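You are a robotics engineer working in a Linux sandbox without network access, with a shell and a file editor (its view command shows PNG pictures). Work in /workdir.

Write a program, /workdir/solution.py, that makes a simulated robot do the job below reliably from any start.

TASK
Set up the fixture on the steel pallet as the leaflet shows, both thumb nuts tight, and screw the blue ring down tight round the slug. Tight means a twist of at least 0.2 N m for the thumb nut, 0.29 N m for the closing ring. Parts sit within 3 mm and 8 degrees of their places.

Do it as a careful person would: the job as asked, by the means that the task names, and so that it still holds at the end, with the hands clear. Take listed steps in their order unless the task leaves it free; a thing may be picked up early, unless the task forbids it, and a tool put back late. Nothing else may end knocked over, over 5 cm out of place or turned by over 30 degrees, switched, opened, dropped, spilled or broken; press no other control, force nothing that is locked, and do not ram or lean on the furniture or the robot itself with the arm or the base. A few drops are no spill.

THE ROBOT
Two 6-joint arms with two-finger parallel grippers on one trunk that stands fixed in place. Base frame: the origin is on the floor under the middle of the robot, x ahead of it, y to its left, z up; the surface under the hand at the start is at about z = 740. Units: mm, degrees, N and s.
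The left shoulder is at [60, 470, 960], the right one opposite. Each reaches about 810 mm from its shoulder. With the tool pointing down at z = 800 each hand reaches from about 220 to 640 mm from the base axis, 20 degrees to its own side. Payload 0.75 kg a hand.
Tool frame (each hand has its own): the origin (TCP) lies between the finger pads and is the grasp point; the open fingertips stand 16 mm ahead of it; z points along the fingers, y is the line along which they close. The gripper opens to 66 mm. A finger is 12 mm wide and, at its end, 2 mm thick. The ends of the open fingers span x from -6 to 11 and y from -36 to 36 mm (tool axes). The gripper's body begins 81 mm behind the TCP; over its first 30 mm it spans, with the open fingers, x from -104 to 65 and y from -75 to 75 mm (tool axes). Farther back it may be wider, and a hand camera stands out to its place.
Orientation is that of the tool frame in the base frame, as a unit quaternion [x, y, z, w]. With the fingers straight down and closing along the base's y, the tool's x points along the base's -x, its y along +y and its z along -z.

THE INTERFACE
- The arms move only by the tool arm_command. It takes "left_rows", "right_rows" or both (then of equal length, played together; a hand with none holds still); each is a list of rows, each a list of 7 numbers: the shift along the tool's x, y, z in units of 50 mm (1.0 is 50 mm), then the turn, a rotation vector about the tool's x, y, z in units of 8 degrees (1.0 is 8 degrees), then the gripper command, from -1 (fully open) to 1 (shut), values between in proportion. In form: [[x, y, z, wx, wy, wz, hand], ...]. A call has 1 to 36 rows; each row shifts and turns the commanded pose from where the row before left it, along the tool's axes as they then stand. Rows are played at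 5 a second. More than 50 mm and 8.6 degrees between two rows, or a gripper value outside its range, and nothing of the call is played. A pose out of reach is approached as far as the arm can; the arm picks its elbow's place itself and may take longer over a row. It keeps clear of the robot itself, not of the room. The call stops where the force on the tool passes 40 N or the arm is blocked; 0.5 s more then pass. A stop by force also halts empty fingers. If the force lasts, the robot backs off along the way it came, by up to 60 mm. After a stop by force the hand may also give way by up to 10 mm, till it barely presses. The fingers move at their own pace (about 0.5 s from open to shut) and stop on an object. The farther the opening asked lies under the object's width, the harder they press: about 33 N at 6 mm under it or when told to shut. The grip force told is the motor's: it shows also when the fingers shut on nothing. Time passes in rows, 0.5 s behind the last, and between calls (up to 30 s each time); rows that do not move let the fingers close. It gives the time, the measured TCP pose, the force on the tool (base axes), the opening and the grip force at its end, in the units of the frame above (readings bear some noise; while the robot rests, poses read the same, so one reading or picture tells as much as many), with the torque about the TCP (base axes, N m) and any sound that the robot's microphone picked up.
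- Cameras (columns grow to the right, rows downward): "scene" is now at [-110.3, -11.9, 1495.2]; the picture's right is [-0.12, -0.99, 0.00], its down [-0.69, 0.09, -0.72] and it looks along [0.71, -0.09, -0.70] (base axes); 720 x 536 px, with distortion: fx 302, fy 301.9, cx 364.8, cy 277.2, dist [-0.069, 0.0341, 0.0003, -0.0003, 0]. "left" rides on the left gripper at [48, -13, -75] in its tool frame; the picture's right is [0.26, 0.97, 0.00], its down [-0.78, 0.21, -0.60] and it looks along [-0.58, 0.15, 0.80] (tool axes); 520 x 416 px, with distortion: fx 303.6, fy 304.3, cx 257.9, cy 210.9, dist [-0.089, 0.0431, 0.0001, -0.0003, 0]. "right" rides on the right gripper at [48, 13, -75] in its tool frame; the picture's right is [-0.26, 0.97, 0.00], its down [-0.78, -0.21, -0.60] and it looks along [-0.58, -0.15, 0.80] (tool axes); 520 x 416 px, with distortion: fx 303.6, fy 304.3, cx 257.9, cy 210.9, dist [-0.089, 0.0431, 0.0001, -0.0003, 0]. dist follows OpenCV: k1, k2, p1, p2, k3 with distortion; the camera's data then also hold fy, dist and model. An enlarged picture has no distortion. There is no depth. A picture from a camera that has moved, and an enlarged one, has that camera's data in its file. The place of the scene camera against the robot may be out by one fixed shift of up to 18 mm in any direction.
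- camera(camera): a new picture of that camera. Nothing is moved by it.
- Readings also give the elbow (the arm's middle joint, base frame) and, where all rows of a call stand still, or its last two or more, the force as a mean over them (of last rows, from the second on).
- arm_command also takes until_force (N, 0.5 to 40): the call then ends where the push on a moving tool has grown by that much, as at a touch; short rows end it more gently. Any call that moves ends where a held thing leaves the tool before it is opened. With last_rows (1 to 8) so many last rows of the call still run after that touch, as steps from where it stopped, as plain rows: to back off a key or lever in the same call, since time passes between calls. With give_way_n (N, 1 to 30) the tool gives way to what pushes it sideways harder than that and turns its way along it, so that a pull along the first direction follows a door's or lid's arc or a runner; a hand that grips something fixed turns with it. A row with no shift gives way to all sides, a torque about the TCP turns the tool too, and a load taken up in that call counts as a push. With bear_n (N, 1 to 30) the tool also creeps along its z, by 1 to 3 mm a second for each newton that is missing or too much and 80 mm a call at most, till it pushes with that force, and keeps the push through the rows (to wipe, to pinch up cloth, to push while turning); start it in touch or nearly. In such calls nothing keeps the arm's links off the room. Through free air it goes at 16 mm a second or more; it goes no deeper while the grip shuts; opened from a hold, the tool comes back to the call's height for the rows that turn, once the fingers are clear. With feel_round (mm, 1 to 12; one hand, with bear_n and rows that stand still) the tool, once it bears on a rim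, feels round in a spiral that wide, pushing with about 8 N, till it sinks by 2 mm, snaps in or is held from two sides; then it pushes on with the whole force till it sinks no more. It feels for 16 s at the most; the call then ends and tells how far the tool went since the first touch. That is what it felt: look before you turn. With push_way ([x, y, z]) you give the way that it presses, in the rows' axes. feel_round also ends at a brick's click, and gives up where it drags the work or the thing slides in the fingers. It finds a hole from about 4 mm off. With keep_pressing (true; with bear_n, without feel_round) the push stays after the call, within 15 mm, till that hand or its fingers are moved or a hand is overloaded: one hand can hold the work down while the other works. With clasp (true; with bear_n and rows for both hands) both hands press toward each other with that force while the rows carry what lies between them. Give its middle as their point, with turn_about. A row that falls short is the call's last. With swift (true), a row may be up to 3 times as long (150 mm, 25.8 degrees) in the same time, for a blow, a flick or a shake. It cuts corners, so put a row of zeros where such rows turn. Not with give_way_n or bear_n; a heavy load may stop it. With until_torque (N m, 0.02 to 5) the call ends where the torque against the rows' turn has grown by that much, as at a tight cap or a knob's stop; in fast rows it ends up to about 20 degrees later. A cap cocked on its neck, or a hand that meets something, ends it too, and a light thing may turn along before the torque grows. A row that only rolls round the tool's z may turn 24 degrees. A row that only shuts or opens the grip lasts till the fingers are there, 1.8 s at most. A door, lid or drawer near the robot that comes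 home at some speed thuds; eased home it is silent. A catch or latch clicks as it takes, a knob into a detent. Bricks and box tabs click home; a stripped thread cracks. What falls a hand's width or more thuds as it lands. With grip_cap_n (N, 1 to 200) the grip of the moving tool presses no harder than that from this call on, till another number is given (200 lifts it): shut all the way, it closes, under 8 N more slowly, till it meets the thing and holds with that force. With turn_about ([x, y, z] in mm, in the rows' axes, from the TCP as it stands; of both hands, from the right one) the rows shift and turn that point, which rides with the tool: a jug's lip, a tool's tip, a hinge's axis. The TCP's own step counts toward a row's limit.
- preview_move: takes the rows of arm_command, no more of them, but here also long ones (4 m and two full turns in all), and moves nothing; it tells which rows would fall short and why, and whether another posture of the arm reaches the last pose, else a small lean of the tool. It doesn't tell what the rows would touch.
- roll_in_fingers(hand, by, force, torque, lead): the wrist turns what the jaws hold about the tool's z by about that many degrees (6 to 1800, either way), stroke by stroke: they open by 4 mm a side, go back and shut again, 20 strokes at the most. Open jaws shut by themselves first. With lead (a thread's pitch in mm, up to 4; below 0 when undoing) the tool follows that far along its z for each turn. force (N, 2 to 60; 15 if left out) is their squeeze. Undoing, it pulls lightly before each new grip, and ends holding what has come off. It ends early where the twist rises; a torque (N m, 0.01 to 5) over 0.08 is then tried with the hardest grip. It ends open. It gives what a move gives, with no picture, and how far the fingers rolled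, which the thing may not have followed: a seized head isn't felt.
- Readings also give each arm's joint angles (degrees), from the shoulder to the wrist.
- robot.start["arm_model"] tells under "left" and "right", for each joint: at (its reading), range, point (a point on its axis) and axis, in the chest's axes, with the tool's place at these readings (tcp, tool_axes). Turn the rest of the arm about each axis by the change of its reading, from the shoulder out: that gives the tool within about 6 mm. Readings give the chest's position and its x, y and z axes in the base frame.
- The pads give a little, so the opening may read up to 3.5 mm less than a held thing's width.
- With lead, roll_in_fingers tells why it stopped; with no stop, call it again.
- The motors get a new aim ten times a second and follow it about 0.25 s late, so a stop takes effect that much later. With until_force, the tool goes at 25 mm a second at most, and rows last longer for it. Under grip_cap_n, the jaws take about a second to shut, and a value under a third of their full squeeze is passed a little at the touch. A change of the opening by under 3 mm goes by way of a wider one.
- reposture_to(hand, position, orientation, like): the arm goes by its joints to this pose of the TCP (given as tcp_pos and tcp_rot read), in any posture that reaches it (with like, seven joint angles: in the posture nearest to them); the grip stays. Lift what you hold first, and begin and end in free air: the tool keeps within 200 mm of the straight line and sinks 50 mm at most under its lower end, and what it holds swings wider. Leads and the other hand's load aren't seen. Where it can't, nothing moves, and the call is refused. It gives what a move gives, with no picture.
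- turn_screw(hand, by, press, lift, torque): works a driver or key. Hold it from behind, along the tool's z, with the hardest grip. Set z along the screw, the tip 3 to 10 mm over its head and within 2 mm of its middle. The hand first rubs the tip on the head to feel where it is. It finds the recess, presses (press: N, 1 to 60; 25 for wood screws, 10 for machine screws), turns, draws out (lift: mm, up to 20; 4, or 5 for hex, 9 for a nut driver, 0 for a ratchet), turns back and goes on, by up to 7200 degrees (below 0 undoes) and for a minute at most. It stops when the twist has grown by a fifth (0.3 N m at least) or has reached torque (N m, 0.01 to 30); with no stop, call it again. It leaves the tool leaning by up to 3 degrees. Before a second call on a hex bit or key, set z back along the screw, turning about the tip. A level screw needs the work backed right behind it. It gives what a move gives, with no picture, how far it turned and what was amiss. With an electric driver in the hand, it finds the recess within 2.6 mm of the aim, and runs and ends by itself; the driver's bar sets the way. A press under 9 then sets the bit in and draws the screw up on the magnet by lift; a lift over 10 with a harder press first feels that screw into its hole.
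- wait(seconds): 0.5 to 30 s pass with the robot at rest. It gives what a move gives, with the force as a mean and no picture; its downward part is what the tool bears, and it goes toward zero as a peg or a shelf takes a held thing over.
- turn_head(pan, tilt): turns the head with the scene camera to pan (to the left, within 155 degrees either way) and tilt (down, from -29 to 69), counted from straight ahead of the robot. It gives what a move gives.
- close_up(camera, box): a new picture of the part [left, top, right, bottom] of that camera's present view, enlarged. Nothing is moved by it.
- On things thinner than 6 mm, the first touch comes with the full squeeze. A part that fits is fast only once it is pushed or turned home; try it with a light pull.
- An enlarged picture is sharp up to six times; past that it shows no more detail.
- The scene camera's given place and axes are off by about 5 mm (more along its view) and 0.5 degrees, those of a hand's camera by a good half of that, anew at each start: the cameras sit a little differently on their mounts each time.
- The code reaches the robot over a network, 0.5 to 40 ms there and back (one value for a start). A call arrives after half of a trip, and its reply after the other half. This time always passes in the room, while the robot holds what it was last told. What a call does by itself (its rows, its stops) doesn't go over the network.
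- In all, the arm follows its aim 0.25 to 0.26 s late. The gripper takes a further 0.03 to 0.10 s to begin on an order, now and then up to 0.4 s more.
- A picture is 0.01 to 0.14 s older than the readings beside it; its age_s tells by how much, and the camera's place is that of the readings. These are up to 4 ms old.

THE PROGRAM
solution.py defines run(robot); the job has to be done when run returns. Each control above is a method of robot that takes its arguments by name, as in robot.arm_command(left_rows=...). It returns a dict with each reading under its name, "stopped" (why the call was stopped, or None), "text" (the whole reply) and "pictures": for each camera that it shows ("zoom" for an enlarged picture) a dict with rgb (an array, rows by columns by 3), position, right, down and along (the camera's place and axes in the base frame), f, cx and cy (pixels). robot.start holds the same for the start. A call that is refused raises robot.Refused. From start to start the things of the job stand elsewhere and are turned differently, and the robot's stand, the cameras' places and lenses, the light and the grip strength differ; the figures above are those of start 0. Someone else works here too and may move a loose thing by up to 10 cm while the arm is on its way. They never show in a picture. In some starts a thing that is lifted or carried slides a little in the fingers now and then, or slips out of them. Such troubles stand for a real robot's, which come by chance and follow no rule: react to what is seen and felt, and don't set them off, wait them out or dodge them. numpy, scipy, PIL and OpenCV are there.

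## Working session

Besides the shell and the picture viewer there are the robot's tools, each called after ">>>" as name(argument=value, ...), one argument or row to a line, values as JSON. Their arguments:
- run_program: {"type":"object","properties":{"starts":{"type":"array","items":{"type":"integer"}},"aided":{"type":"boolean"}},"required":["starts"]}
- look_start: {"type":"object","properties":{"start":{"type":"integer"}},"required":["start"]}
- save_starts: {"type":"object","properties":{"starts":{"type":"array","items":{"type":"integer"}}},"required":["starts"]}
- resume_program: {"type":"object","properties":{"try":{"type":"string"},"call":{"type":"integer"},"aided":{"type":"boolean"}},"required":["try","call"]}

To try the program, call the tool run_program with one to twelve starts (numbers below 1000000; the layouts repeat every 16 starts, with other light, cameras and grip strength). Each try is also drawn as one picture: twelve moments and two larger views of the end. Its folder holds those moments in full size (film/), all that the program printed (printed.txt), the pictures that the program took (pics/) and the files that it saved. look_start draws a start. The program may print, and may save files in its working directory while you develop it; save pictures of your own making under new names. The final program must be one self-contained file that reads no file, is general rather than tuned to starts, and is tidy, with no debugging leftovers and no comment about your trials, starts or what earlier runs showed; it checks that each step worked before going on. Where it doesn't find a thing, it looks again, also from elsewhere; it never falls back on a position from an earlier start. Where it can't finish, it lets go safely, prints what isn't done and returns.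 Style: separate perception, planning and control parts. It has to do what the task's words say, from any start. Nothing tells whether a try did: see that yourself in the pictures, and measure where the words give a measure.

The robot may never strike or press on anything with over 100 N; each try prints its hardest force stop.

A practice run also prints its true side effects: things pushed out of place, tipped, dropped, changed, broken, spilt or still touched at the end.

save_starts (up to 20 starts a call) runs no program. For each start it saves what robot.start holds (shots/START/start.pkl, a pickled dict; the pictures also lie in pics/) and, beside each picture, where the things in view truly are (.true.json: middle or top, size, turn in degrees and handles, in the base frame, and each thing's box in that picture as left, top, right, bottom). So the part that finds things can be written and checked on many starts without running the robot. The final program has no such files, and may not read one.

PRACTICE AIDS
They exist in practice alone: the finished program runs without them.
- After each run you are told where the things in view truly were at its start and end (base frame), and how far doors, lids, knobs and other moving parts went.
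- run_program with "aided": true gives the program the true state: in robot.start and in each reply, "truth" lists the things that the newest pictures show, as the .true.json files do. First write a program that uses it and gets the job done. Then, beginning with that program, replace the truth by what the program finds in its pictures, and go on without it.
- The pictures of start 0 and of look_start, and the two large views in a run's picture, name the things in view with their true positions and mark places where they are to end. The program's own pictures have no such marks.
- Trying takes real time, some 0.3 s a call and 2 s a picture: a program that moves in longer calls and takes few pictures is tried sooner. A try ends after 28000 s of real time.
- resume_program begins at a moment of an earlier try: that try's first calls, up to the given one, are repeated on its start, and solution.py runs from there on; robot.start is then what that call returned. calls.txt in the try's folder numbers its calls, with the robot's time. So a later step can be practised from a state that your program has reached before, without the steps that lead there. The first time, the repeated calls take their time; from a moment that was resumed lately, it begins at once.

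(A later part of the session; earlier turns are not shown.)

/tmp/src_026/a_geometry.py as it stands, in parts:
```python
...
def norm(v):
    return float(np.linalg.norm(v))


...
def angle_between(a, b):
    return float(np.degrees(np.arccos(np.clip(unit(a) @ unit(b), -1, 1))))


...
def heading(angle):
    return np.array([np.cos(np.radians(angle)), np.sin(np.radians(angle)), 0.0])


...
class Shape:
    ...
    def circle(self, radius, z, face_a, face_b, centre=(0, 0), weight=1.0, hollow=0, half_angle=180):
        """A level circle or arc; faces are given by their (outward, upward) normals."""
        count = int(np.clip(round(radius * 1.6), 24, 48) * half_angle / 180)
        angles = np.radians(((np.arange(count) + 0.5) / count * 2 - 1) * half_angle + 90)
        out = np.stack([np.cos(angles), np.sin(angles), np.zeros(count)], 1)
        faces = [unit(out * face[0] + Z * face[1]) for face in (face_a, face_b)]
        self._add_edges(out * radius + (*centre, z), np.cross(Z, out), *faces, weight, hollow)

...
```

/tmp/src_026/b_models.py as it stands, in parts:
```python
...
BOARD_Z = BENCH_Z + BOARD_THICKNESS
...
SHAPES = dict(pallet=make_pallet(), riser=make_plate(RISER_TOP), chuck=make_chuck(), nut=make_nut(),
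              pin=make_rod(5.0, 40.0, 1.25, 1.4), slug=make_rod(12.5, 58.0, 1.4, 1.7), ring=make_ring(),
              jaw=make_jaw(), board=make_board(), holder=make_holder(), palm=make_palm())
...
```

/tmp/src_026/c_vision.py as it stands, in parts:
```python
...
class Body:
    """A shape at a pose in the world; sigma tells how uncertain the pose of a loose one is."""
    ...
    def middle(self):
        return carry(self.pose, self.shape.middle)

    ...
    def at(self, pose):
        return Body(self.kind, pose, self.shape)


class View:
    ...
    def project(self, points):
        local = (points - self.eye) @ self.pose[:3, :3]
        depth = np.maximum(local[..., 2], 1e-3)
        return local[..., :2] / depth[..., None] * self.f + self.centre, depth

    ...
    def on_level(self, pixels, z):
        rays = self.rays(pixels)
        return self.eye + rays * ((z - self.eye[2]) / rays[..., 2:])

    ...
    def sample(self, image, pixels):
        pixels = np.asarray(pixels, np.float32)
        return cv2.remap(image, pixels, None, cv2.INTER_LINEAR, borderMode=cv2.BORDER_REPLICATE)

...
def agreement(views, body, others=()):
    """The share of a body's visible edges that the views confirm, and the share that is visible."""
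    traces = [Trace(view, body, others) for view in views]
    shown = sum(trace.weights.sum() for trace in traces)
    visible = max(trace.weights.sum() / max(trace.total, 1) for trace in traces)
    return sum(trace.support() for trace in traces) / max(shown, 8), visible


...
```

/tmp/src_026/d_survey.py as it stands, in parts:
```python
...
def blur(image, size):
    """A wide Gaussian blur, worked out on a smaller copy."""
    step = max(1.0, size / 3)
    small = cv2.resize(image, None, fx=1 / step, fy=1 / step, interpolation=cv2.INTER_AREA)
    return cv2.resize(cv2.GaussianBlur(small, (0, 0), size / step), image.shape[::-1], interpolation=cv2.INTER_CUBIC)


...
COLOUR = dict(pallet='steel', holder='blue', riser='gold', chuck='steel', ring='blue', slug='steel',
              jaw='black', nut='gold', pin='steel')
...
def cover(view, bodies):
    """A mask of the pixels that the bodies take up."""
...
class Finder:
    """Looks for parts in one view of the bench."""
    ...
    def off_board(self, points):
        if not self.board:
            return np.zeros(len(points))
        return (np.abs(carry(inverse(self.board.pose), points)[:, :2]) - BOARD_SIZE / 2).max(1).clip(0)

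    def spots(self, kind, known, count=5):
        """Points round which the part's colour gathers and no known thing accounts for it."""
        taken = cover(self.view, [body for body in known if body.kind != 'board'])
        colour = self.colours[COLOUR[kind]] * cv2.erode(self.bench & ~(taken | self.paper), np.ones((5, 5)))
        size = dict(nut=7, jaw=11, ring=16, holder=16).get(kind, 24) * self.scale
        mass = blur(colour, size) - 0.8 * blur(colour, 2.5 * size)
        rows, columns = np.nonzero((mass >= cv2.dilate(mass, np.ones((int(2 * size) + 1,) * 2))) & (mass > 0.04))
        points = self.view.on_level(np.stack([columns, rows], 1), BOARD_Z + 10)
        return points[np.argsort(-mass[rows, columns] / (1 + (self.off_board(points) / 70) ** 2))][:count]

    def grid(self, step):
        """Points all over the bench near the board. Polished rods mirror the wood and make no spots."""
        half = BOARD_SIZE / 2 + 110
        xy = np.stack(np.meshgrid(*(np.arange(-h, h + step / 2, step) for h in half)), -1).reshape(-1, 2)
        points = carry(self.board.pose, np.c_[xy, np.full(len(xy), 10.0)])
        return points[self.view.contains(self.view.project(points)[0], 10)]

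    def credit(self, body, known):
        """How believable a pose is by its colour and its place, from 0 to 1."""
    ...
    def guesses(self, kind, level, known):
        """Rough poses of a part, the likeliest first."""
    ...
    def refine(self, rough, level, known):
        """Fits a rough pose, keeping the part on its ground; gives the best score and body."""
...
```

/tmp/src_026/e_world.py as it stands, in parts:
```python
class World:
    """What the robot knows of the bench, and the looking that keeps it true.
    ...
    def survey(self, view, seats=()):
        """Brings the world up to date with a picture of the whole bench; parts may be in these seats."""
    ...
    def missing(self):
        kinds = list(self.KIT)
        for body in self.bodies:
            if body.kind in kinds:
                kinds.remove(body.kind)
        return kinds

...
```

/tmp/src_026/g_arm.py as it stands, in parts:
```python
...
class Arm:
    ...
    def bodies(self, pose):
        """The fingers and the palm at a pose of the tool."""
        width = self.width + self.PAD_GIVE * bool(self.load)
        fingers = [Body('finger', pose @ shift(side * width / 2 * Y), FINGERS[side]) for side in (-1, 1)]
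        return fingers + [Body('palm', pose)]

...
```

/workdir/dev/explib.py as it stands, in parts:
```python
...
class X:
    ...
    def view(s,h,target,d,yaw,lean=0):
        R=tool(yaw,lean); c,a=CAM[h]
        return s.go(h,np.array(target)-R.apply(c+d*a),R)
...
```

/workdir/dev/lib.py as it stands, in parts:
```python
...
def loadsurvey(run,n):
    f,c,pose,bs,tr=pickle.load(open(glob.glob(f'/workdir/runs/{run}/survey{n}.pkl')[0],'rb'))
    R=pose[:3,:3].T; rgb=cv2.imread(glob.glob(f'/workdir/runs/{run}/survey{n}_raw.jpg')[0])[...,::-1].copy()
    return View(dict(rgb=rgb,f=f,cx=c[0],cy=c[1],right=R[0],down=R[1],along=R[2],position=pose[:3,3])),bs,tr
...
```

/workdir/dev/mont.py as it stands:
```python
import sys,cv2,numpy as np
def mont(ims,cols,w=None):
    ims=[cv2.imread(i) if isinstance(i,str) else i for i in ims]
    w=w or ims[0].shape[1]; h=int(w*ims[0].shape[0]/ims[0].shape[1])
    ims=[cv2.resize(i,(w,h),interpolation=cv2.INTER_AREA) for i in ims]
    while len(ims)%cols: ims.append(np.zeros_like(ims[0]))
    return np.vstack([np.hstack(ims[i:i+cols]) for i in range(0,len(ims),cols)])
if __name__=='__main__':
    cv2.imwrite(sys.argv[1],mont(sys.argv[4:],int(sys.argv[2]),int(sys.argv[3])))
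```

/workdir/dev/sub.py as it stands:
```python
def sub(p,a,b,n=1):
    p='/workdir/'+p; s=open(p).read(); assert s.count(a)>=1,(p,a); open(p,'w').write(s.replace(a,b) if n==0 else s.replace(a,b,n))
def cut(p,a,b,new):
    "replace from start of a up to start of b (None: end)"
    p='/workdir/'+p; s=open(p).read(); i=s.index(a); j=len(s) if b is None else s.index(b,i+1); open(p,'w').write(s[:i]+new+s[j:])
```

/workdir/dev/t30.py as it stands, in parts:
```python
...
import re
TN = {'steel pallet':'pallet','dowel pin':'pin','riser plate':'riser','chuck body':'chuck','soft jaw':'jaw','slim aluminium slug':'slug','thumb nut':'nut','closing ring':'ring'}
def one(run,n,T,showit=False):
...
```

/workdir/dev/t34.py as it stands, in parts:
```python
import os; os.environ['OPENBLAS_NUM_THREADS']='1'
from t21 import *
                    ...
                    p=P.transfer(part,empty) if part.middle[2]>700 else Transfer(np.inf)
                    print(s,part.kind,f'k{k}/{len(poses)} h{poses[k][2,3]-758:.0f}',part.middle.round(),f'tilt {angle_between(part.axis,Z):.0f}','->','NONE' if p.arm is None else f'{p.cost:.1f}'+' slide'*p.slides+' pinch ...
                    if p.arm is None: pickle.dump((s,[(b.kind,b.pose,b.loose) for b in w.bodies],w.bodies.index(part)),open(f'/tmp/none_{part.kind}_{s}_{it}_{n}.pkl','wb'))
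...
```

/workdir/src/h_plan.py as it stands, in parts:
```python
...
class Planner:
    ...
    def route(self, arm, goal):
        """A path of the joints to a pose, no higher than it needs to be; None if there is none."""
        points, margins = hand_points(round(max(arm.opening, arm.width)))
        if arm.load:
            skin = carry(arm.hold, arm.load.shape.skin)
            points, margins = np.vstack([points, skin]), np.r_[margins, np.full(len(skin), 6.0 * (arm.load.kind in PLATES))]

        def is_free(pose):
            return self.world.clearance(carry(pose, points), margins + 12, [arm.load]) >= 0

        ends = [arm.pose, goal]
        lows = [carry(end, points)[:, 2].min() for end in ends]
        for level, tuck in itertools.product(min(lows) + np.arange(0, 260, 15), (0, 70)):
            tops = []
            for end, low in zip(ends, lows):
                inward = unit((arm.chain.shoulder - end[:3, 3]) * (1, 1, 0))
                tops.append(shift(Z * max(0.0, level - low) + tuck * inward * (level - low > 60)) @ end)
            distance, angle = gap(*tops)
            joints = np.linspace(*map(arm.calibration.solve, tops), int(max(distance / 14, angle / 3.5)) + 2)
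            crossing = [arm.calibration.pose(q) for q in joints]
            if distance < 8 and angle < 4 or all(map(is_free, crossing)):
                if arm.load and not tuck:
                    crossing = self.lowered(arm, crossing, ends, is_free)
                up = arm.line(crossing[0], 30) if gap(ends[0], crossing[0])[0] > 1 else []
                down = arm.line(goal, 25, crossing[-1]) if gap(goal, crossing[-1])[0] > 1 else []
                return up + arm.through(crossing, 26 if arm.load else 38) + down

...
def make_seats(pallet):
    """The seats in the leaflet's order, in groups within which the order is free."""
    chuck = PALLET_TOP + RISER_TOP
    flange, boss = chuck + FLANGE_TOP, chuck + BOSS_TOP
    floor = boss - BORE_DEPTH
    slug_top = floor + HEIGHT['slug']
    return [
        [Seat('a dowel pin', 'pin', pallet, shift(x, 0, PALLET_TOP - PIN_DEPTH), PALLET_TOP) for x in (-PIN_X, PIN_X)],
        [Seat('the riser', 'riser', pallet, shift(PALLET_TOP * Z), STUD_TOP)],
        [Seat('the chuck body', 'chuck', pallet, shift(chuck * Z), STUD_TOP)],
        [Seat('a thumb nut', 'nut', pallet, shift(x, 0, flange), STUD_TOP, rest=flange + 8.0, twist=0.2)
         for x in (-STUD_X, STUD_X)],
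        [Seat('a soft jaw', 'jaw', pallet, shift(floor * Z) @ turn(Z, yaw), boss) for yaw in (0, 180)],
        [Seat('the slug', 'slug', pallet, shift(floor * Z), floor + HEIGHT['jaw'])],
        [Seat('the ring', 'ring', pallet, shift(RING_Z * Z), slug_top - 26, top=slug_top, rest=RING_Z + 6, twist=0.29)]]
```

View /workdir/runs/028_start52/seq.png

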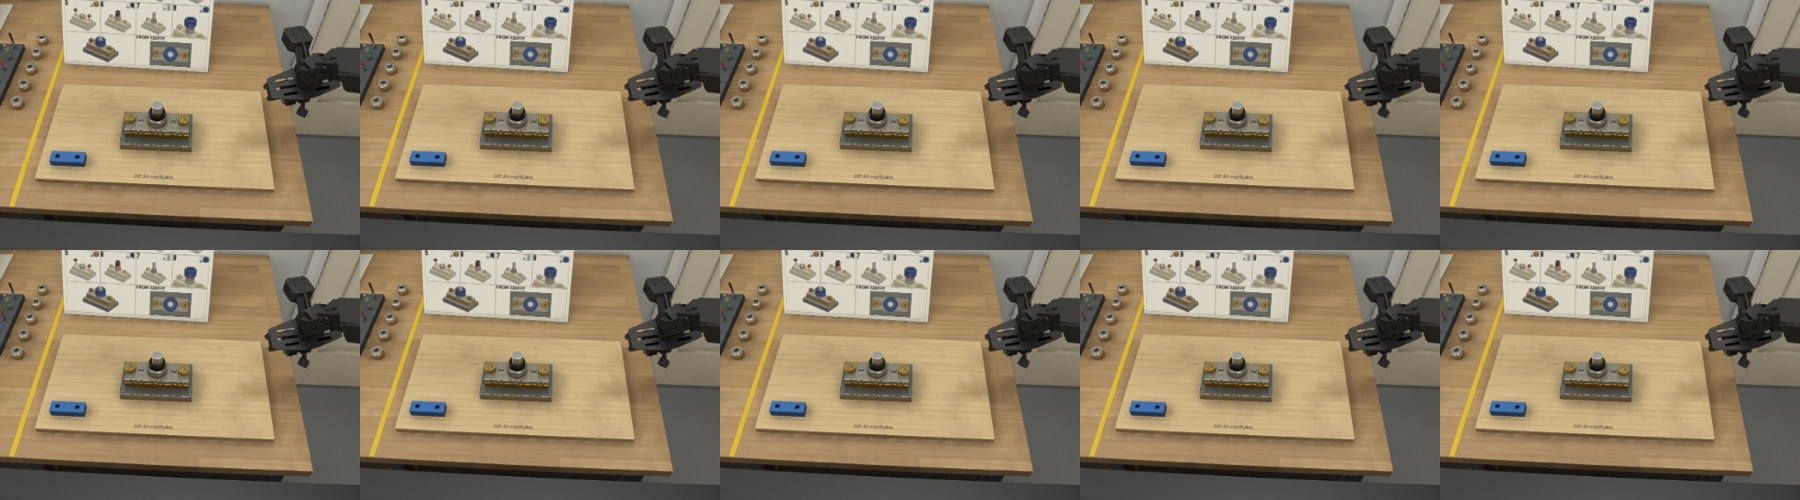

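```bash
cd /workdir/dev; cat > t35.py <<'E'
from lib import *
run,n,kind='027_start61',2,'nut'
v,bs,tr=loadsurvey(run,n); known=[Body(k,p) for k,p,l in bs]
F=Finder(v,known[1]); print(F.spots(kind,known))
for level in range(3):
    G=F.guesses(kind,level,known)
    for g in G:
        sc,b=F.refine(g,level,known)
        print(level,g.middle.round(),g.axis,'->',f'{sc:.2f}',b.middle.round(),b.axis,np.round(agreement([v],b,known),2),f'{F.credit(b,known):.2f}') if g.middle[1]<200 or sc>0.4 else 0
c=v.project(np.array([565,68,751.]))[0].astype(int)
im=v.rgb[...,::-1][c[1]-50:c[1]+50,c[0]-70:c[0]+70]; g=F.colours['gold'][c[1]-50:c[1]+50,c[0]-70:c[0]+70]
cv2.imwrite('/workdir/v/a.png',cv2.resize(np.hstack([im,np.dstack([g*255]*3).astype(np.uint8)]),None,fx=5,fy=5,interpolation=cv2.INTER_CUBIC))
E
python3 t35.py; cat ../src/c_vision.py
```

```text
[[289.48 352.21 768.  ]
 [213.51 351.98 768.  ]
 [365.74 352.19 768.  ]
 [320.18 352.33 768.  ]
 [423.58 352.13 768.  ]]
1 [214. 355. 760.] [0.   0.74 0.67] -> 0.41 [218. 356. 753.] [0.01 0.91 0.41] [0.47 1.  ] 0.93


# =====================================================================================
# PERCEPTION
# =====================================================================================

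class Body:
    """A shape at a pose in the world; sigma tells how uncertain the pose of a loose one is."""

    def __init__(self, kind, pose, shape=None):
        self.kind, self.pose, self.shape = kind, pose, shape or SHAPES[kind]
        self.sigma, self.loose, self.seen = None, False, 0.7

    @property
    def middle(self):
        return carry(self.pose, self.shape.middle)

    @property
    def axis(self):
        return self.pose[:3, 2]

    @property
    def tilted(self):
        return abs(self.axis[2]) < np.cos(np.radians(1.5))

    @property
    def skin(self):
        return carry(self.pose, self.shape.skin)

    def distance(self, points):
        return self.shape.distance(carry(inverse(self.pose), points))

    def at(self, pose):
        return Body(self.kind, pose, self.shape)


class View:
    """An undistorted picture and the pose of its camera."""

    BINS = 12

    def __init__(self, picture):
        self.rgb = np.ascontiguousarray(picture['rgb'])
        self.f, self.centre = picture['f'], np.array([picture['cx'], picture['cy']])
        axes = np.array([picture['right'], picture['down'], picture['along']], float).T
        u, _, vt = np.linalg.svd(axes)
        self.pose = frame(u @ vt, picture['position'])
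        self.size = np.array(self.rgb.shape[1::-1])
        self.tone = cv2.GaussianBlur(np.log(self.rgb.astype(np.float32) + 30), (0, 0), 0.8)
        self._maps, self._padded = {}, (None, None)

    @property
    def eye(self):
        return self.pose[:3, 3]

    def project(self, points):
        local = (points - self.eye) @ self.pose[:3, :3]
        depth = np.maximum(local[..., 2], 1e-3)
        return local[..., :2] / depth[..., None] * self.f + self.centre, depth

    def rays(self, pixels):
        flat = (np.asarray(pixels, float) - self.centre) / self.f
        return np.concatenate([flat, np.ones(flat.shape[:-1] + (1,))], -1) @ self.pose[:3, :3].T

    def on_level(self, pixels, z):
        rays = self.rays(pixels)
        return self.eye + rays * ((z - self.eye[2]) / rays[..., 2:])

    def contains(self, pixels, margin=3):
        return ((pixels > margin) & (pixels < self.size - 1 - margin)).all(-1)

    def sample(self, image, pixels):
        pixels = np.asarray(pixels, np.float32)
        return cv2.remap(image, pixels, None, cv2.INTER_LINEAR, borderMode=cv2.BORDER_REPLICATE)

    def edge_maps(self, cell):
        """How much like an edge each cell of so many pixels looks, for each direction."""
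        if 1 not in self._maps:
            gx, gy = (cv2.Scharr(self.tone, cv2.CV_32F, 1 - k, k, scale=1 / 32) for k in (0, 1))
            xx, xy, yy = (cv2.GaussianBlur((a * b).mean(2), (0, 0), 0.8) for a, b in ((gx, gx), (gx, gy), (gy, gy)))
            sharp = np.sqrt(np.hypot(xx - yy, 2 * xy))
            sharp = (sharp - 0.6 * cv2.GaussianBlur(sharp, (0, 0), 3)).clip(0)
            strength = sharp / (sharp + 0.008)
            way = np.arctan2(2 * xy, xx - yy)
            self._maps[1] = np.stack([strength * np.cos(way - np.float32(2 * np.pi * k / self.BINS)).clip(0) ** 4
                                      for k in range(self.BINS)])
        if cell not in self._maps:
            kernel = cv2.getStructuringElement(cv2.MORPH_ELLIPSE, (cell // 2 * 2 + 1,) * 2)
            self._maps[cell] = np.stack([cv2.GaussianBlur(cv2.dilate(m, kernel), (0, 0), cell / 3)[::cell, ::cell]
                                         for m in self._maps[1]])
        return self._maps[cell]

    def slide(self, pixels, bins, weights, reach, cell):
        """Sums of the edge likeness of some points, for all shifts of up to reach cells across the picture."""
        if self._padded[0] != (reach, cell):
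            maps = np.pad(self.edge_maps(cell), ((0, 0), (reach, reach), (reach, reach)), constant_values=0.15)
            self._padded = (reach, cell), np.lib.stride_tricks.sliding_window_view(maps, (2 * reach + 1,) * 2, (1, 2))
        windows = self._padded[1]
        u, v = np.round(pixels / cell).astype(int).clip(0, np.array(windows.shape[2:0:-1]) - 1).T
        return np.tensordot(weights.astype(np.float32), windows[bins, v, u], 1)


class Trace:
    """The edge points of a body that a view should show, with other bodies in the way."""

    def __init__(self, view, body, others=(), margin=3):
        points, tangents, weights = body.shape.outline(carry(inverse(body.pose), view.eye))
        self.view, self.body, self.total = view, body, weights.sum()
        world = carry(body.pose, points)
        pixels, depth = view.project(world)
        keep = np.flatnonzero(view.contains(pixels, margin) & (depth > 15))
        for other in others:
            if other is not body and len(keep):
                keep = keep[~hidden(world[keep], view.eye, other)]
        self.local, self.weights, self.pixels = points[keep], weights[keep], pixels[keep]
        self.scale = view.f / depth[keep]
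        along = view.project(world[keep] + 0.1 * tangents[keep] @ body.pose[:3, :3].T)[0] - self.pixels
        self.normals = unit(along)[:, ::-1] * (1, -1)

    def __len__(self):
        return len(self.weights)

    @property
    def bins(self):
        angles = np.arctan2(self.normals[:, 1], self.normals[:, 0])
        return np.round(angles / np.pi * View.BINS).astype(int) % View.BINS

    def match(self, reach_mm, reach_px):
        """Finds for each point the likeliest sharp edge across it."""
        reach = np.minimum(reach_px + reach_mm * self.scale, 40)
        steps = np.arange(-int(reach.max()) - 4, int(reach.max()) + 5)
        across = self.pixels[:, None] + steps[:, None] * self.normals[:, None]
        along = self.normals[:, None, ::-1] * (1.2, -1.2)
        tone = sum(self.view.sample(self.view.tone, across + k * along) for k in (-1, 0, 1)) / 3
        slope = np.sqrt(((tone[:, 2:] - tone[:, :-2]) ** 2).mean(2)) / 2
        before, here, after = slope[:, 2:-4], slope[:, 3:-3], slope[:, 4:-2]
        sharp = here - 0.7 * np.minimum(slope[:, :-6], slope[:, 6:])
        strength = (sharp / (sharp.clip(0) + 0.012)).clip(0) * ((here >= before) & (here > after))
        steps = steps[4:-4]
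        merit = strength * np.exp(-(steps / reach[:, None]) ** 2) * (np.abs(steps) <= reach[:, None])
        rows, best = np.arange(len(self)), merit.argmax(1)
        a, b, c = before[rows, best], here[rows, best], after[rows, best]
        self.offsets = steps[best] + (0.5 * (c - a) / np.maximum(2 * b - a - c, 1e-9)).clip(-0.5, 0.5)
        self.strength = np.where(merit[rows, best] > 0, strength[rows, best], 0)
        self.found = self.pixels + self.offsets[:, None] * self.normals
        return self

    def support(self):
        """The weight of the points that lie on an edge of the picture."""
        if not len(self):
            return 0.0
        self.match(0.25, 1.2)
        close = np.exp(-(self.offsets / (0.9 + 0.22 * self.scale)) ** 2)
        return float((self.weights * close * ((self.strength - 0.12) / 0.3).clip(0, 1)).sum())


def hidden(points, eye, body):
    ways = unit(eye - points)
    rel = body.middle - points
    beside = np.linalg.norm(rel - ways * (rel * ways).sum(1, keepdims=True).clip(0), axis=1)
    result = np.zeros(len(points), bool)
    near = np.flatnonzero(beside < body.shape.radius)
    if len(near) and not (body.kind == 'palm' and norm(eye - body.middle) < body.shape.radius):
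        back = inverse(body.pose)
        starts, eye = carry(back, points[near] + 2.5 * ways[near]), carry(back, eye)
        result[near] = np.any([solid.blocks(starts, eye, 0.3) for solid in body.shape.solids], axis=0)
    return result


class Freedom:
    """Bodies and views that may move together in a fit, and how far that is expected."""

    def __init__(self, members, about, sigma, axes=None):
        self.members, self.about = list(members), np.array(about, float)
        self.twist = np.zeros(6)
        basis = np.kron(np.eye(2), np.eye(3) if axes is None else axes)
        self.covariance = basis @ (np.diag(sigma ** 2) if sigma.ndim == 1 else sigma) @ basis.T
        self.information = np.linalg.inv(self.covariance)

    def holds(self, member):
        return any(member is m for m in self.members)

    def move(self, twist):
        motion = screw(twist, self.about)
        for member in self.members:
            member.pose = motion @ member.pose
        self.about = self.about + twist[:3]
        self.twist = self.twist + twist

    def state(self):
        return [member.pose for member in self.members], self.twist, self.about, self.covariance

    def restore(self, state):
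        poses, self.twist, self.about, self.covariance = state
        for member, pose in zip(self.members, poses):
            member.pose = pose

    def surprise(self):
        return float(self.twist @ self.information @ self.twist)


FINE = ((0.7, 2.0), (0.4, 1.5), (0.3, 1.2))
WIDE = ((2.0, 4.0), (1.2, 3.0)) + FINE


def fit(views, bodies, freedoms, others=(), rounds=WIDE):
    """Moves the freedoms until the bodies' edges lie on those of the views."""
    fit_pairs([(view, body, others) for view in views for body in bodies], freedoms, rounds)


def fit_pairs(pairs, freedoms, rounds):
    prior = np.zeros((6 * len(freedoms),) * 2)
    for i, freedom in enumerate(freedoms):
        prior[6 * i:6 * i + 6, 6 * i:6 * i + 6] = freedom.information
    normal = prior
    for reach_mm, reach_px in rounds:
        traces = [Trace(view, body, others) for view, body, others in pairs
                  if any(f.holds(view) != f.holds(body) for f in freedoms)]
        traces = [trace.match(reach_mm, reach_px) for trace in traces if len(trace) > 3]
        for width in (0.8, 0.5, 0.35):
            normal, pull = prior.copy(), -prior @ np.concatenate([f.twist for f in freedoms])
            for trace in traces:
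                view, points = trace.view, carry(trace.body.pose, trace.local)
                pixels, depth = view.project(points)
                misses = ((trace.found - pixels) * trace.normals).sum(1)
                slant = (trace.normals * (pixels - view.centre)).sum(1, keepdims=True)
                push = np.hstack([trace.normals * view.f, -slant]) / depth[:, None] @ view.pose[:3, :3].T
                rows = np.hstack([(f.holds(trace.body) - f.holds(view))
                                  * np.hstack([push, np.cross(points - f.about, push)]) for f in freedoms])
                tolerance = width * (reach_px + reach_mm * trace.scale)
                weights = trace.weights * trace.strength / (1 + (misses / tolerance) ** 2) ** 2
                weights = weights / (0.8 + 0.3 * trace.scale) ** 2
                normal += rows.T @ (rows * weights[:, None])
                pull += rows.T @ (weights * misses)
            step = np.linalg.solve(normal, pull)
            for i, freedom in enumerate(freedoms):
                freedom.move(step[6 * i:6 * i + 6])
    covariance = np.linalg.inv(normal)
    for i, freedom in enumerate(freedoms):
        freedom.covariance = covariance[6 * i:6 * i + 6, 6 * i:6 * i + 6]


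def agreement(views, body, others=()):
    """The share of a body's visible edges that the views confirm, and the share that is visible."""
    traces = [Trace(view, body, others) for view in views]
    shown = sum(trace.weights.sum() for trace in traces)
    visible = max(trace.weights.sum() / max(trace.total, 1) for trace in traces)
    return sum(trace.support() for trace in traces) / max(shown, 8), visible


def support(views, bodies, others):
    """The weight of the bodies' edges that the views confirm."""
    return sum(Trace(view, body, others).support() for view in views for body in bodies)


def levelled(move, way):
    """The level move that looks like a given one to an eye that looks down this way."""
    return move - unit(way) * move[2] / min(unit(way)[2], -0.3)


def best_shifts(view, bodies, others, reach_mm, count=1, cell_mm=1.0):
    """The shifts across the view that best lay the bodies' edges on the picture's."""
    traces = [t for t in (Trace(view, body, others) for body in bodies) if len(t)]
    if not traces:
        return []
    scale = np.median(np.concatenate([trace.scale for trace in traces]))
    cell = int(np.clip(round(scale * cell_mm), 2, 8))
    reach = int(reach_mm * scale / cell) + 1
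    sums = sum(view.slide(trace.pixels, trace.bins, trace.weights, reach, cell) for trace in traces)
    sums = sums / max(sum(trace.weights.sum() for trace in traces), 20)
    rows, columns = np.nonzero(sums >= cv2.dilate(sums, np.ones((5, 5))))
    middle = np.mean(np.vstack([trace.pixels for trace in traces]), 0)
    result = []
    for i in np.argsort(-sums[rows, columns])[:count]:
        rays = view.rays([middle, middle + cell * np.array([columns[i] - reach, rows[i] - reach])])
        result.append((float(sums[rows[i], columns[i]]), (unit(rays[1]) * norm(rays[0]) - rays[0]) * view.f / scale))
    return result


def best_twists(view, traces, freedom, trials, random, cell=4):
    """Twists of a freedom, which holds the view, that lay the traces well on the picture's edges."""
    points = np.vstack([carry(trace.body.pose, trace.local) for trace in traces])
    bins, weights = (np.concatenate([getattr(trace, name) for trace in traces]) for name in ('bins', 'weights'))
    step = len(points) // 400 + 1
    points, bins, weights = points[::step], bins[::step], weights[::step] * step

    def pixels(twist):
        return view.project(carry(inverse(screw(twist, freedom.about)), points))[0]

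    drift = np.stack([(pixels(1e-3 * way) - pixels(0 * way)).mean(0) / 1e-3 for way in np.eye(6)], 1)
    doubt = drift @ freedom.covariance @ drift.T
    gain = freedom.covariance @ drift.T @ np.linalg.inv(doubt)
    reach = int(min(3.5 * np.sqrt(doubt.diagonal().max()) / cell + 3, 24))
    found = []
    for trial in [np.zeros(6), *random.multivariate_normal(np.zeros(6), freedom.covariance, trials)]:
        trial = trial - gain @ drift @ trial
        sums = view.slide(pixels(trial), bins, weights, reach, cell)
        row, column = np.unravel_index(sums.argmax(), sums.shape)
        found.append((sums.max(), trial + gain @ (cell * np.array([column - reach, row - reach]))))
    chosen = []
    for _, twist in sorted(found, key=lambda entry: -entry[0]):
        if len(chosen) < 2 + trials // 50 and all(np.abs(pixels(twist) - pixels(other)).mean() > 2 for other in chosen):
            chosen.append(twist)
    return chosen
```

View /workdir/v/a.png

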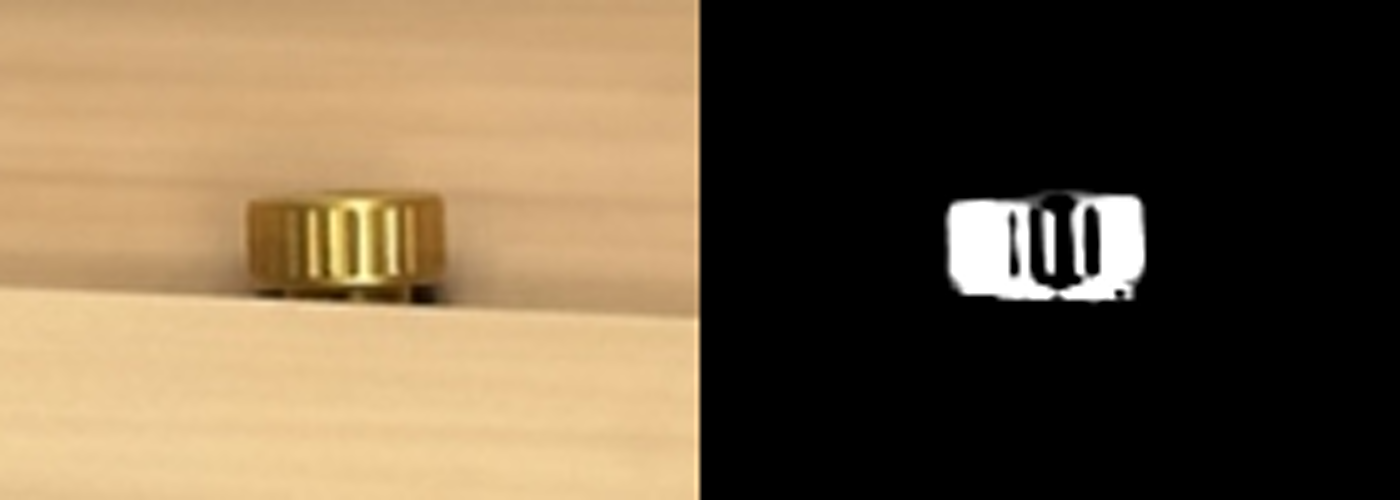

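```bash
cd /workdir; cat > /tmp/ed.py <<'E'
import sys; sys.path.insert(0,'/workdir/dev')
from sub import *
p='src/d_survey.py'
cut(p,'''        """Points round which the part's colour gathers''','''    def grid(self, step):''','''        """Points round which the part's colour gathers, unless a known thing or a stripe accounts for it."""
        taken = cover(self.view, [body for body in known if body.kind != 'board'])
        colour = self.colours[COLOUR[kind]] * cv2.erode(self.bench & ~(taken | self.paper), np.ones((5, 5)))
        size = dict(nut=7, jaw=11, ring=16, holder=16).get(kind, 24) * self.scale
        near = blur(colour, size)
        mass = near - 0.8 * blur(colour, 2.5 * size)
        pixels = np.argwhere((mass >= cv2.dilate(mass, np.ones((int(2 * size) + 1,) * 2))) & (mass > 0.04))[:, ::-1]
        ring = 1.5 * SHAPES[kind].radius * self.scale * np.array([heading(angle)[:2] for angle in range(0, 360, 10)])
        spots = []
        for pixel, point in zip(pixels, self.view.on_level(pixels, BOARD_Z + 10)):
            flanks = self.view.sample(near, [pixel + ring]).reshape(2, -1).min(0).max()
            merit = min(mass[pixel[1], pixel[0]], near[pixel[1], pixel[0]] - 1.2 * flanks)
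            if merit > 0.02:
                spots.append((merit / (1 + (self.off_board(point[None])[0] / 70) ** 2), point))
        return [point for _, point in sorted(spots, key=lambda spot: -spot[0])[:count]]

''')
p='src/h_plan.py'
sub(p,"for level, tuck in itertools.product(min(lows) + np.arange(0, 260, 15), (0, 70)):","for tuck, level in itertools.product((0, 70), min(lows) + np.arange(0, 260, 15)):")
E
python3 /tmp/ed.py; cd dev; python3 t35.py; cat > t36.py <<'E'
import os; os.environ['OPENBLAS_NUM_THREADS']='1'
from lib import *
TN = {'steel pallet':'pallet','dowel pin':'pin','riser plate':'riser','chuck body':'chuck','soft jaw':'jaw','slim aluminium slug':'slug','thumb nut':'nut','closing ring':'ring'}
# regression of the survey on saved surveys: t36.py part nparts pattern..
files=sorted(sum((glob.glob(f'/workdir/runs/{a}*/survey*_raw.jpg') for a in sys.argv[3:]),[]),key=lambda f:(f.split('/')[-2],int(f.split('survey')[-1].split('_')[0])))
todo=[];last=None
for f in files:
    run=f.split('/')[-2]; n=int(f.split('survey')[-1].split('_')[0])
    tr=pickle.load(open(f.replace('_raw.jpg','.pkl'),'rb'))[4]
    key=(run,sorted({(t['name'],tuple(round(x/6) for x in t['centre'])) for t in tr}))
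    if key!=last and tr: todo.append((run,n))
    last=key
for run,n in todo[int(sys.argv[1])::int(sys.argv[2])]:
    v,bs,tr=loadsurvey(run,n); w=World(None); w.bodies=[Body(k,p) for k,p,l in bs if not l and k!='holder']; w.pallet,w.board=w.bodies[:2]
    t0=time.time(); w.survey(v); T=list({(t['name'],tuple(round(x/6) for x in t['centre'])):t for t in tr}.values())
    ps=[t for t in T if t['name']=='steel pallet']
    if not ps: continue
    off=np.array(ps[-1]['centre'])-w.pallet.middle; out=[]
    for b in w.bodies:
        if b.loose:
            ts=[t for t in T if TN[t['name']]==b.kind]
            if not ts: out.append(f'{b.kind}?{b.seen:.2f}'); continue
            t=min(ts,key=lambda t:norm(t['centre']-b.middle-off)); e=b.middle+off-t['centre']; a=angle_between(b.axis,Z); da=min(abs(a-t['tilt']),abs(180-a-t['tilt']))
            if norm(e)>7 or da>12: out.append(f"{b.kind}{b.seen:.2f}{e.round()}t{a:.0f}/{t['tilt']}@{t['centre']}")
    print(run,n,f'{time.time()-t0:.0f}s',*out,*(['missing',w.missing()] if w.missing() else []),flush=True)
E
(timeout 560 python3 t36.py 0 2 021 024 025 026 027 > /tmp/r1.txt 2>&1 & timeout 560 python3 t36.py 1 2 021 024 025 026 027 > /tmp/r2.txt 2>&1; wait); cat /tmp/r1.txt /tmp/r2.txt | wc -l; cat /tmp/r1.txt /tmp/r2.txt | awk 'NF>3' | sort
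```

```text
[array([213.51, 351.98, 768.  ]), array([550.59,  70.6 , 768.  ]), array([503.16, 560.54, 768.  ]), array([598.91, 560.21, 768.  ]), array([635.61, 532.13, 768.  ])]
0 [549.  67. 766.] [0. 0. 1.] -> 0.40 [565.  69. 749.] [0. 0. 1.] [0.47 0.84] 0.97
0 [548.  76. 766.] [0. 0. 1.] -> 0.29 [564.  78. 749.] [-0. -0.  1.] [0.42 0.83] 0.79
1 [558.  69. 760.] [0.74 0.   0.67] -> 0.52 [564.  69. 752.] [0.69 0.08 0.72] [0.71 0.71] 1.00
1 [559.  62. 760.] [0.74 0.   0.67] -> 0.43 [565.  61. 752.] [0.7  0.11 0.7 ] [0.73 0.72] 0.83
1 [557.  69. 760.] [0.56 0.   0.83] -> 0.56 [546.  67. 770.] [0.72 0.09 0.69] [0.62 1.  ] 0.96
1 [560.  68. 760.] [0.69 0.28 0.67] -> 0.41 [549.  67. 770.] [0.67 0.31 0.68] [0.49 1.  ] 0.90
1 [558.  71. 760.] [ 0.69 -0.28  0.67] -> 0.42 [563.  72. 752.] [0.69 0.06 0.72] [0.59 0.78] 0.92
1 [559.  67. 760.] [0.52 0.21 0.83] -> 0.51 [564.  68. 752.] [0.68 0.09 0.72] [0.65 0.79] 1.00
2 [555.  67. 763.] [-0.71  0.   -0.71] -> 0.18 [563.  68. 756.] [-0.8 -0.  -0.6] [0.46 0.47] 0.96
2 [556.  62. 763.] [-0.71  0.   -0.71] -> 0.20 [562.  61. 756.] [-0.81  0.02 -0.59] [0.59 0.46] 0.83
2 [559.  69. 763.] [-0.91  0.   -0.42] -> 0.48 [566.  69. 755.] [-0.79 -0.06 -0.6 ] [0.63 0.96] 0.90
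2 [559.  63. 761.] [0. 1. 0.] -> 0.46 [563.  64. 753.] [-0.02  1.   -0.  ] [0.65 0.8 ] 0.95
2 [559.  73. 761.] [-0. -1.  0.] -> 0.35 [550.  72. 771.] [ 0.07 -1.    0.03] [0.52 1.  ] 0.80
99
021_start2 1 16s nut0.58[-124.  556.   12.]t71/46@[622.0, -308.0, 751.0]
021_start2 2 8s nut0.72[-7. -0. -0.]t0/180@[674.0, -291.0, 748.0]
021_start5 1 8s nut0.74[-1. -3. -1.]t29/47@[299.0, -103.0, 752.0]
024_start18 1 12s nut0.66[-128.  556.   14.]t71/46@[622.0, -308.0, 751.0]
024_start18 2 12s nut0.58[-128.  556.   14.]t70/45@[622.0, -308.0, 751.0]
025_start32 5 10s jaw0.68[-20.   7.  20.]t29/41@[408.0, -145.0, 778.0]
025_start32 6 10s missing ['jaw']
025_start36 10 4s missing ['ring']
025_start36 12 4s missing ['ring']
025_start36 14 4s missing ['ring']
025_start36 16 4s missing ['ring']
025_start36 18 4s missing ['ring']
025_start36 6 4s missing ['ring']
025_start36 8 4s missing ['ring']
025_start37 5 9s nut0.71[-2. -1. -0.]t32/46@[299.0, -103.0, 751.0]
026_start40 2 29s pin0.56[-12.   1.  15.]t0/0@[450.0, -62.0, 784.0]
027_start52 11 5s missing ['ring']
027_start52 13 4s missing ['ring']
027_start52 15 5s missing ['ring']
027_start52 17 4s missing ['ring']
027_start52 19 4s missing ['ring']
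027_start52 3 4s missing ['ring']
027_start52 5 4s missing ['ring']
027_start52 7 4s missing ['ring']
027_start52 9 5s missing ['ring']
```

```bash
cd /workdir; grep -h SURVEY runs/024_start18/log.txt runs/021_start2/log.txt | cut -c1-250; cd dev; cat > t35.py <<'E'
from lib import *
run,n,kind=sys.argv[1],int(sys.argv[2]),sys.argv[3]; at=np.array(eval(sys.argv[4]),float)
v,bs,tr=loadsurvey(run,n); known=[Body(k,p) for k,p,l in bs if not (k==kind and l and (abs(p[2,2])<.999 or norm(p[:2,3]-at[:2])<40))]
F=Finder(v,known[1]); print(np.round(F.spots(kind,known)))
for level in range(3):
    G=F.guesses(kind,level,known)
    for g in G:
        sc,b=F.refine(g,level,known)
        print(level,g.middle.round(),g.axis,'->',f'{sc:.2f}',b.middle.round(),b.axis,np.round(agreement([v],b,known),2),f'{F.credit(b,known):.2f}') if norm(g.middle-at)<50 or sc>0.4 else 0
g=np.dstack([F.colours[COLOUR[kind]]*255]*3).astype(np.uint8); im=v.rgb[...,::-1].copy()
for p in F.spots(kind,known): cv2.circle(im,tuple(v.project(p)[0].astype(int)),25,(0,0,255),2)
cv2.imwrite('/workdir/v/a.png',cv2.resize(np.vstack([im,g]),None,fx=.6,fy=.6,interpolation=cv2.INTER_AREA))
E
python3 t35.py 024_start18 2 nut 622,-308,751
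```

```text
SURVEY1 c18 12s pallet0.89 holder0.96 riser0.93 chuck0.81 ring0.69 slug0.80 jaw0.83 jaw0.77 nut0.75 nut0.66![-128  556   14]t71/46 pin0.84 pin0.75 missing []
SURVEY2 c138 14s pallet0.89 holder0.96 ring0.69 jaw0.83 jaw0.77 nut0.75 chuck0.82 slug0.82 nut0.58![-136  560    2]t71/45 missing []
SURVEY3 c327 7s pallet0.89 holder0.96 ring0.69 jaw0.83 jaw0.77 slug0.80 nut0.62 missing []
SURVEY1 c18 14s pallet0.91 holder0.95 riser0.92 chuck0.81 ring0.70 slug0.81 jaw0.83 jaw0.74 nut0.73 nut0.61![-3 -1  0]t46/46 pin0.82 pin0.81 missing []
SURVEY2 c267 7s pallet0.91 holder0.95 jaw0.83 jaw0.74 ring0.67 slug0.82 nut0.73![-7  0  0]t0/180 missing []
SURVEY3 c641 0s pallet0.91 holder0.95 jaw0.83 jaw0.74 ring0.67 slug0.82 missing []
SURVEY4 c1007 1s pallet0.91 jaw0.83 jaw0.74 ring0.67 slug0.82 holder0.95 missing []
SURVEY5 c1490 3s pallet0.91 slug0.82 holder0.95 ring0.67 jaw0.83 jaw0.74 missing []
SURVEY6 c1858 0s pallet0.91 slug0.82 holder0.95 ring0.67 jaw0.83 jaw0.74 missing []
SURVEY7 c2189 2s pallet0.91 slug0.82 ring0.67 jaw0.83 jaw0.74 holder0.95 missing []
[[ 609. -296.  768.]
 [ 482.  255.  768.]
 [ 248.  255.  768.]
 [ 563.  458.  768.]
 [ 691.  255.  768.]]
0 [ 603. -296.  766.] [0. 0. 1.] -> 0.34 [ 605. -295.  767.] [0. 0. 1.] [0.44 1.  ] 0.78
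0 [ 602. -285.  766.] [0. 0. 1.] -> 0.25 [ 603. -285.  767.] [ 0. -0.  1.] [0.39 1.  ] 0.64
1 [ 615. -301.  760.] [0.69 0.28 0.67] -> 0.44 [ 606. -296.  770.] [0.71 0.21 0.67] [0.52 1.  ] 0.92
1 [ 617. -305.  760.] [0.69 0.28 0.67] -> 0.41 [ 607. -300.  770.] [0.71 0.24 0.66] [0.51 1.  ] 0.86
1 [ 616. -300.  760.] [0.52 0.21 0.83] -> 0.45 [ 606. -296.  770.] [0.71 0.2  0.68] [0.52 1.  ] 0.92
1 [ 619. -299.  760.] [0.74 0.   0.67] -> 0.30 [ 628. -304.  752.] [ 0.64 -0.07  0.77] [0.41 0.81] 0.95
1 [ 619. -305.  760.] [0.74 0.   0.67] -> 0.36 [ 626. -310.  752.] [0.71 0.2  0.68] [0.57 0.73] 0.88
1 [ 619. -301.  760.] [ 0.69 -0.28  0.67] -> 0.28 [ 628. -304.  752.] [ 0.64 -0.06  0.77] [0.38 0.81] 0.95
2 [ 616. -300.  763.] [-0.71  0.   -0.71] -> 0.21 [ 623. -302.  755.] [-0.8  -0.01 -0.6 ] [0.52 0.45] 0.98
2 [501. 255. 761.] [0.   0.91 0.42] -> 0.51 [495. 253. 765.] [0.02 0.94 0.34] [0.57 1.  ] 0.99
2 [481. 254. 761.] [0.   0.91 0.42] -> 0.50 [485. 257. 753.] [0.   0.94 0.33] [0.56 1.  ] 1.00
2 [267. 255. 761.] [0.   0.91 0.42] -> 0.42 [270. 257. 753.] [-0.    0.95  0.32] [0.51 1.  ] 0.95
2 [507. 254. 763.] [-0.   -0.91 -0.42] -> 0.43 [498. 248. 779.] [ 0.   -0.96 -0.3 ] [0.55 1.  ] 0.89
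2 [ 617. -291.  763.] [-0.71  0.   -0.71] -> 0.26 [ 625. -294.  755.] [-0.71 -0.04 -0.7 ] [0.49 0.79] 0.78
2 [ 612. -294.  763.] [-0.65 -0.27 -0.71] -> 0.23 [ 600. -289.  774.] [-0.77 -0.31 -0.56] [0.34 1.  ] 0.87
```

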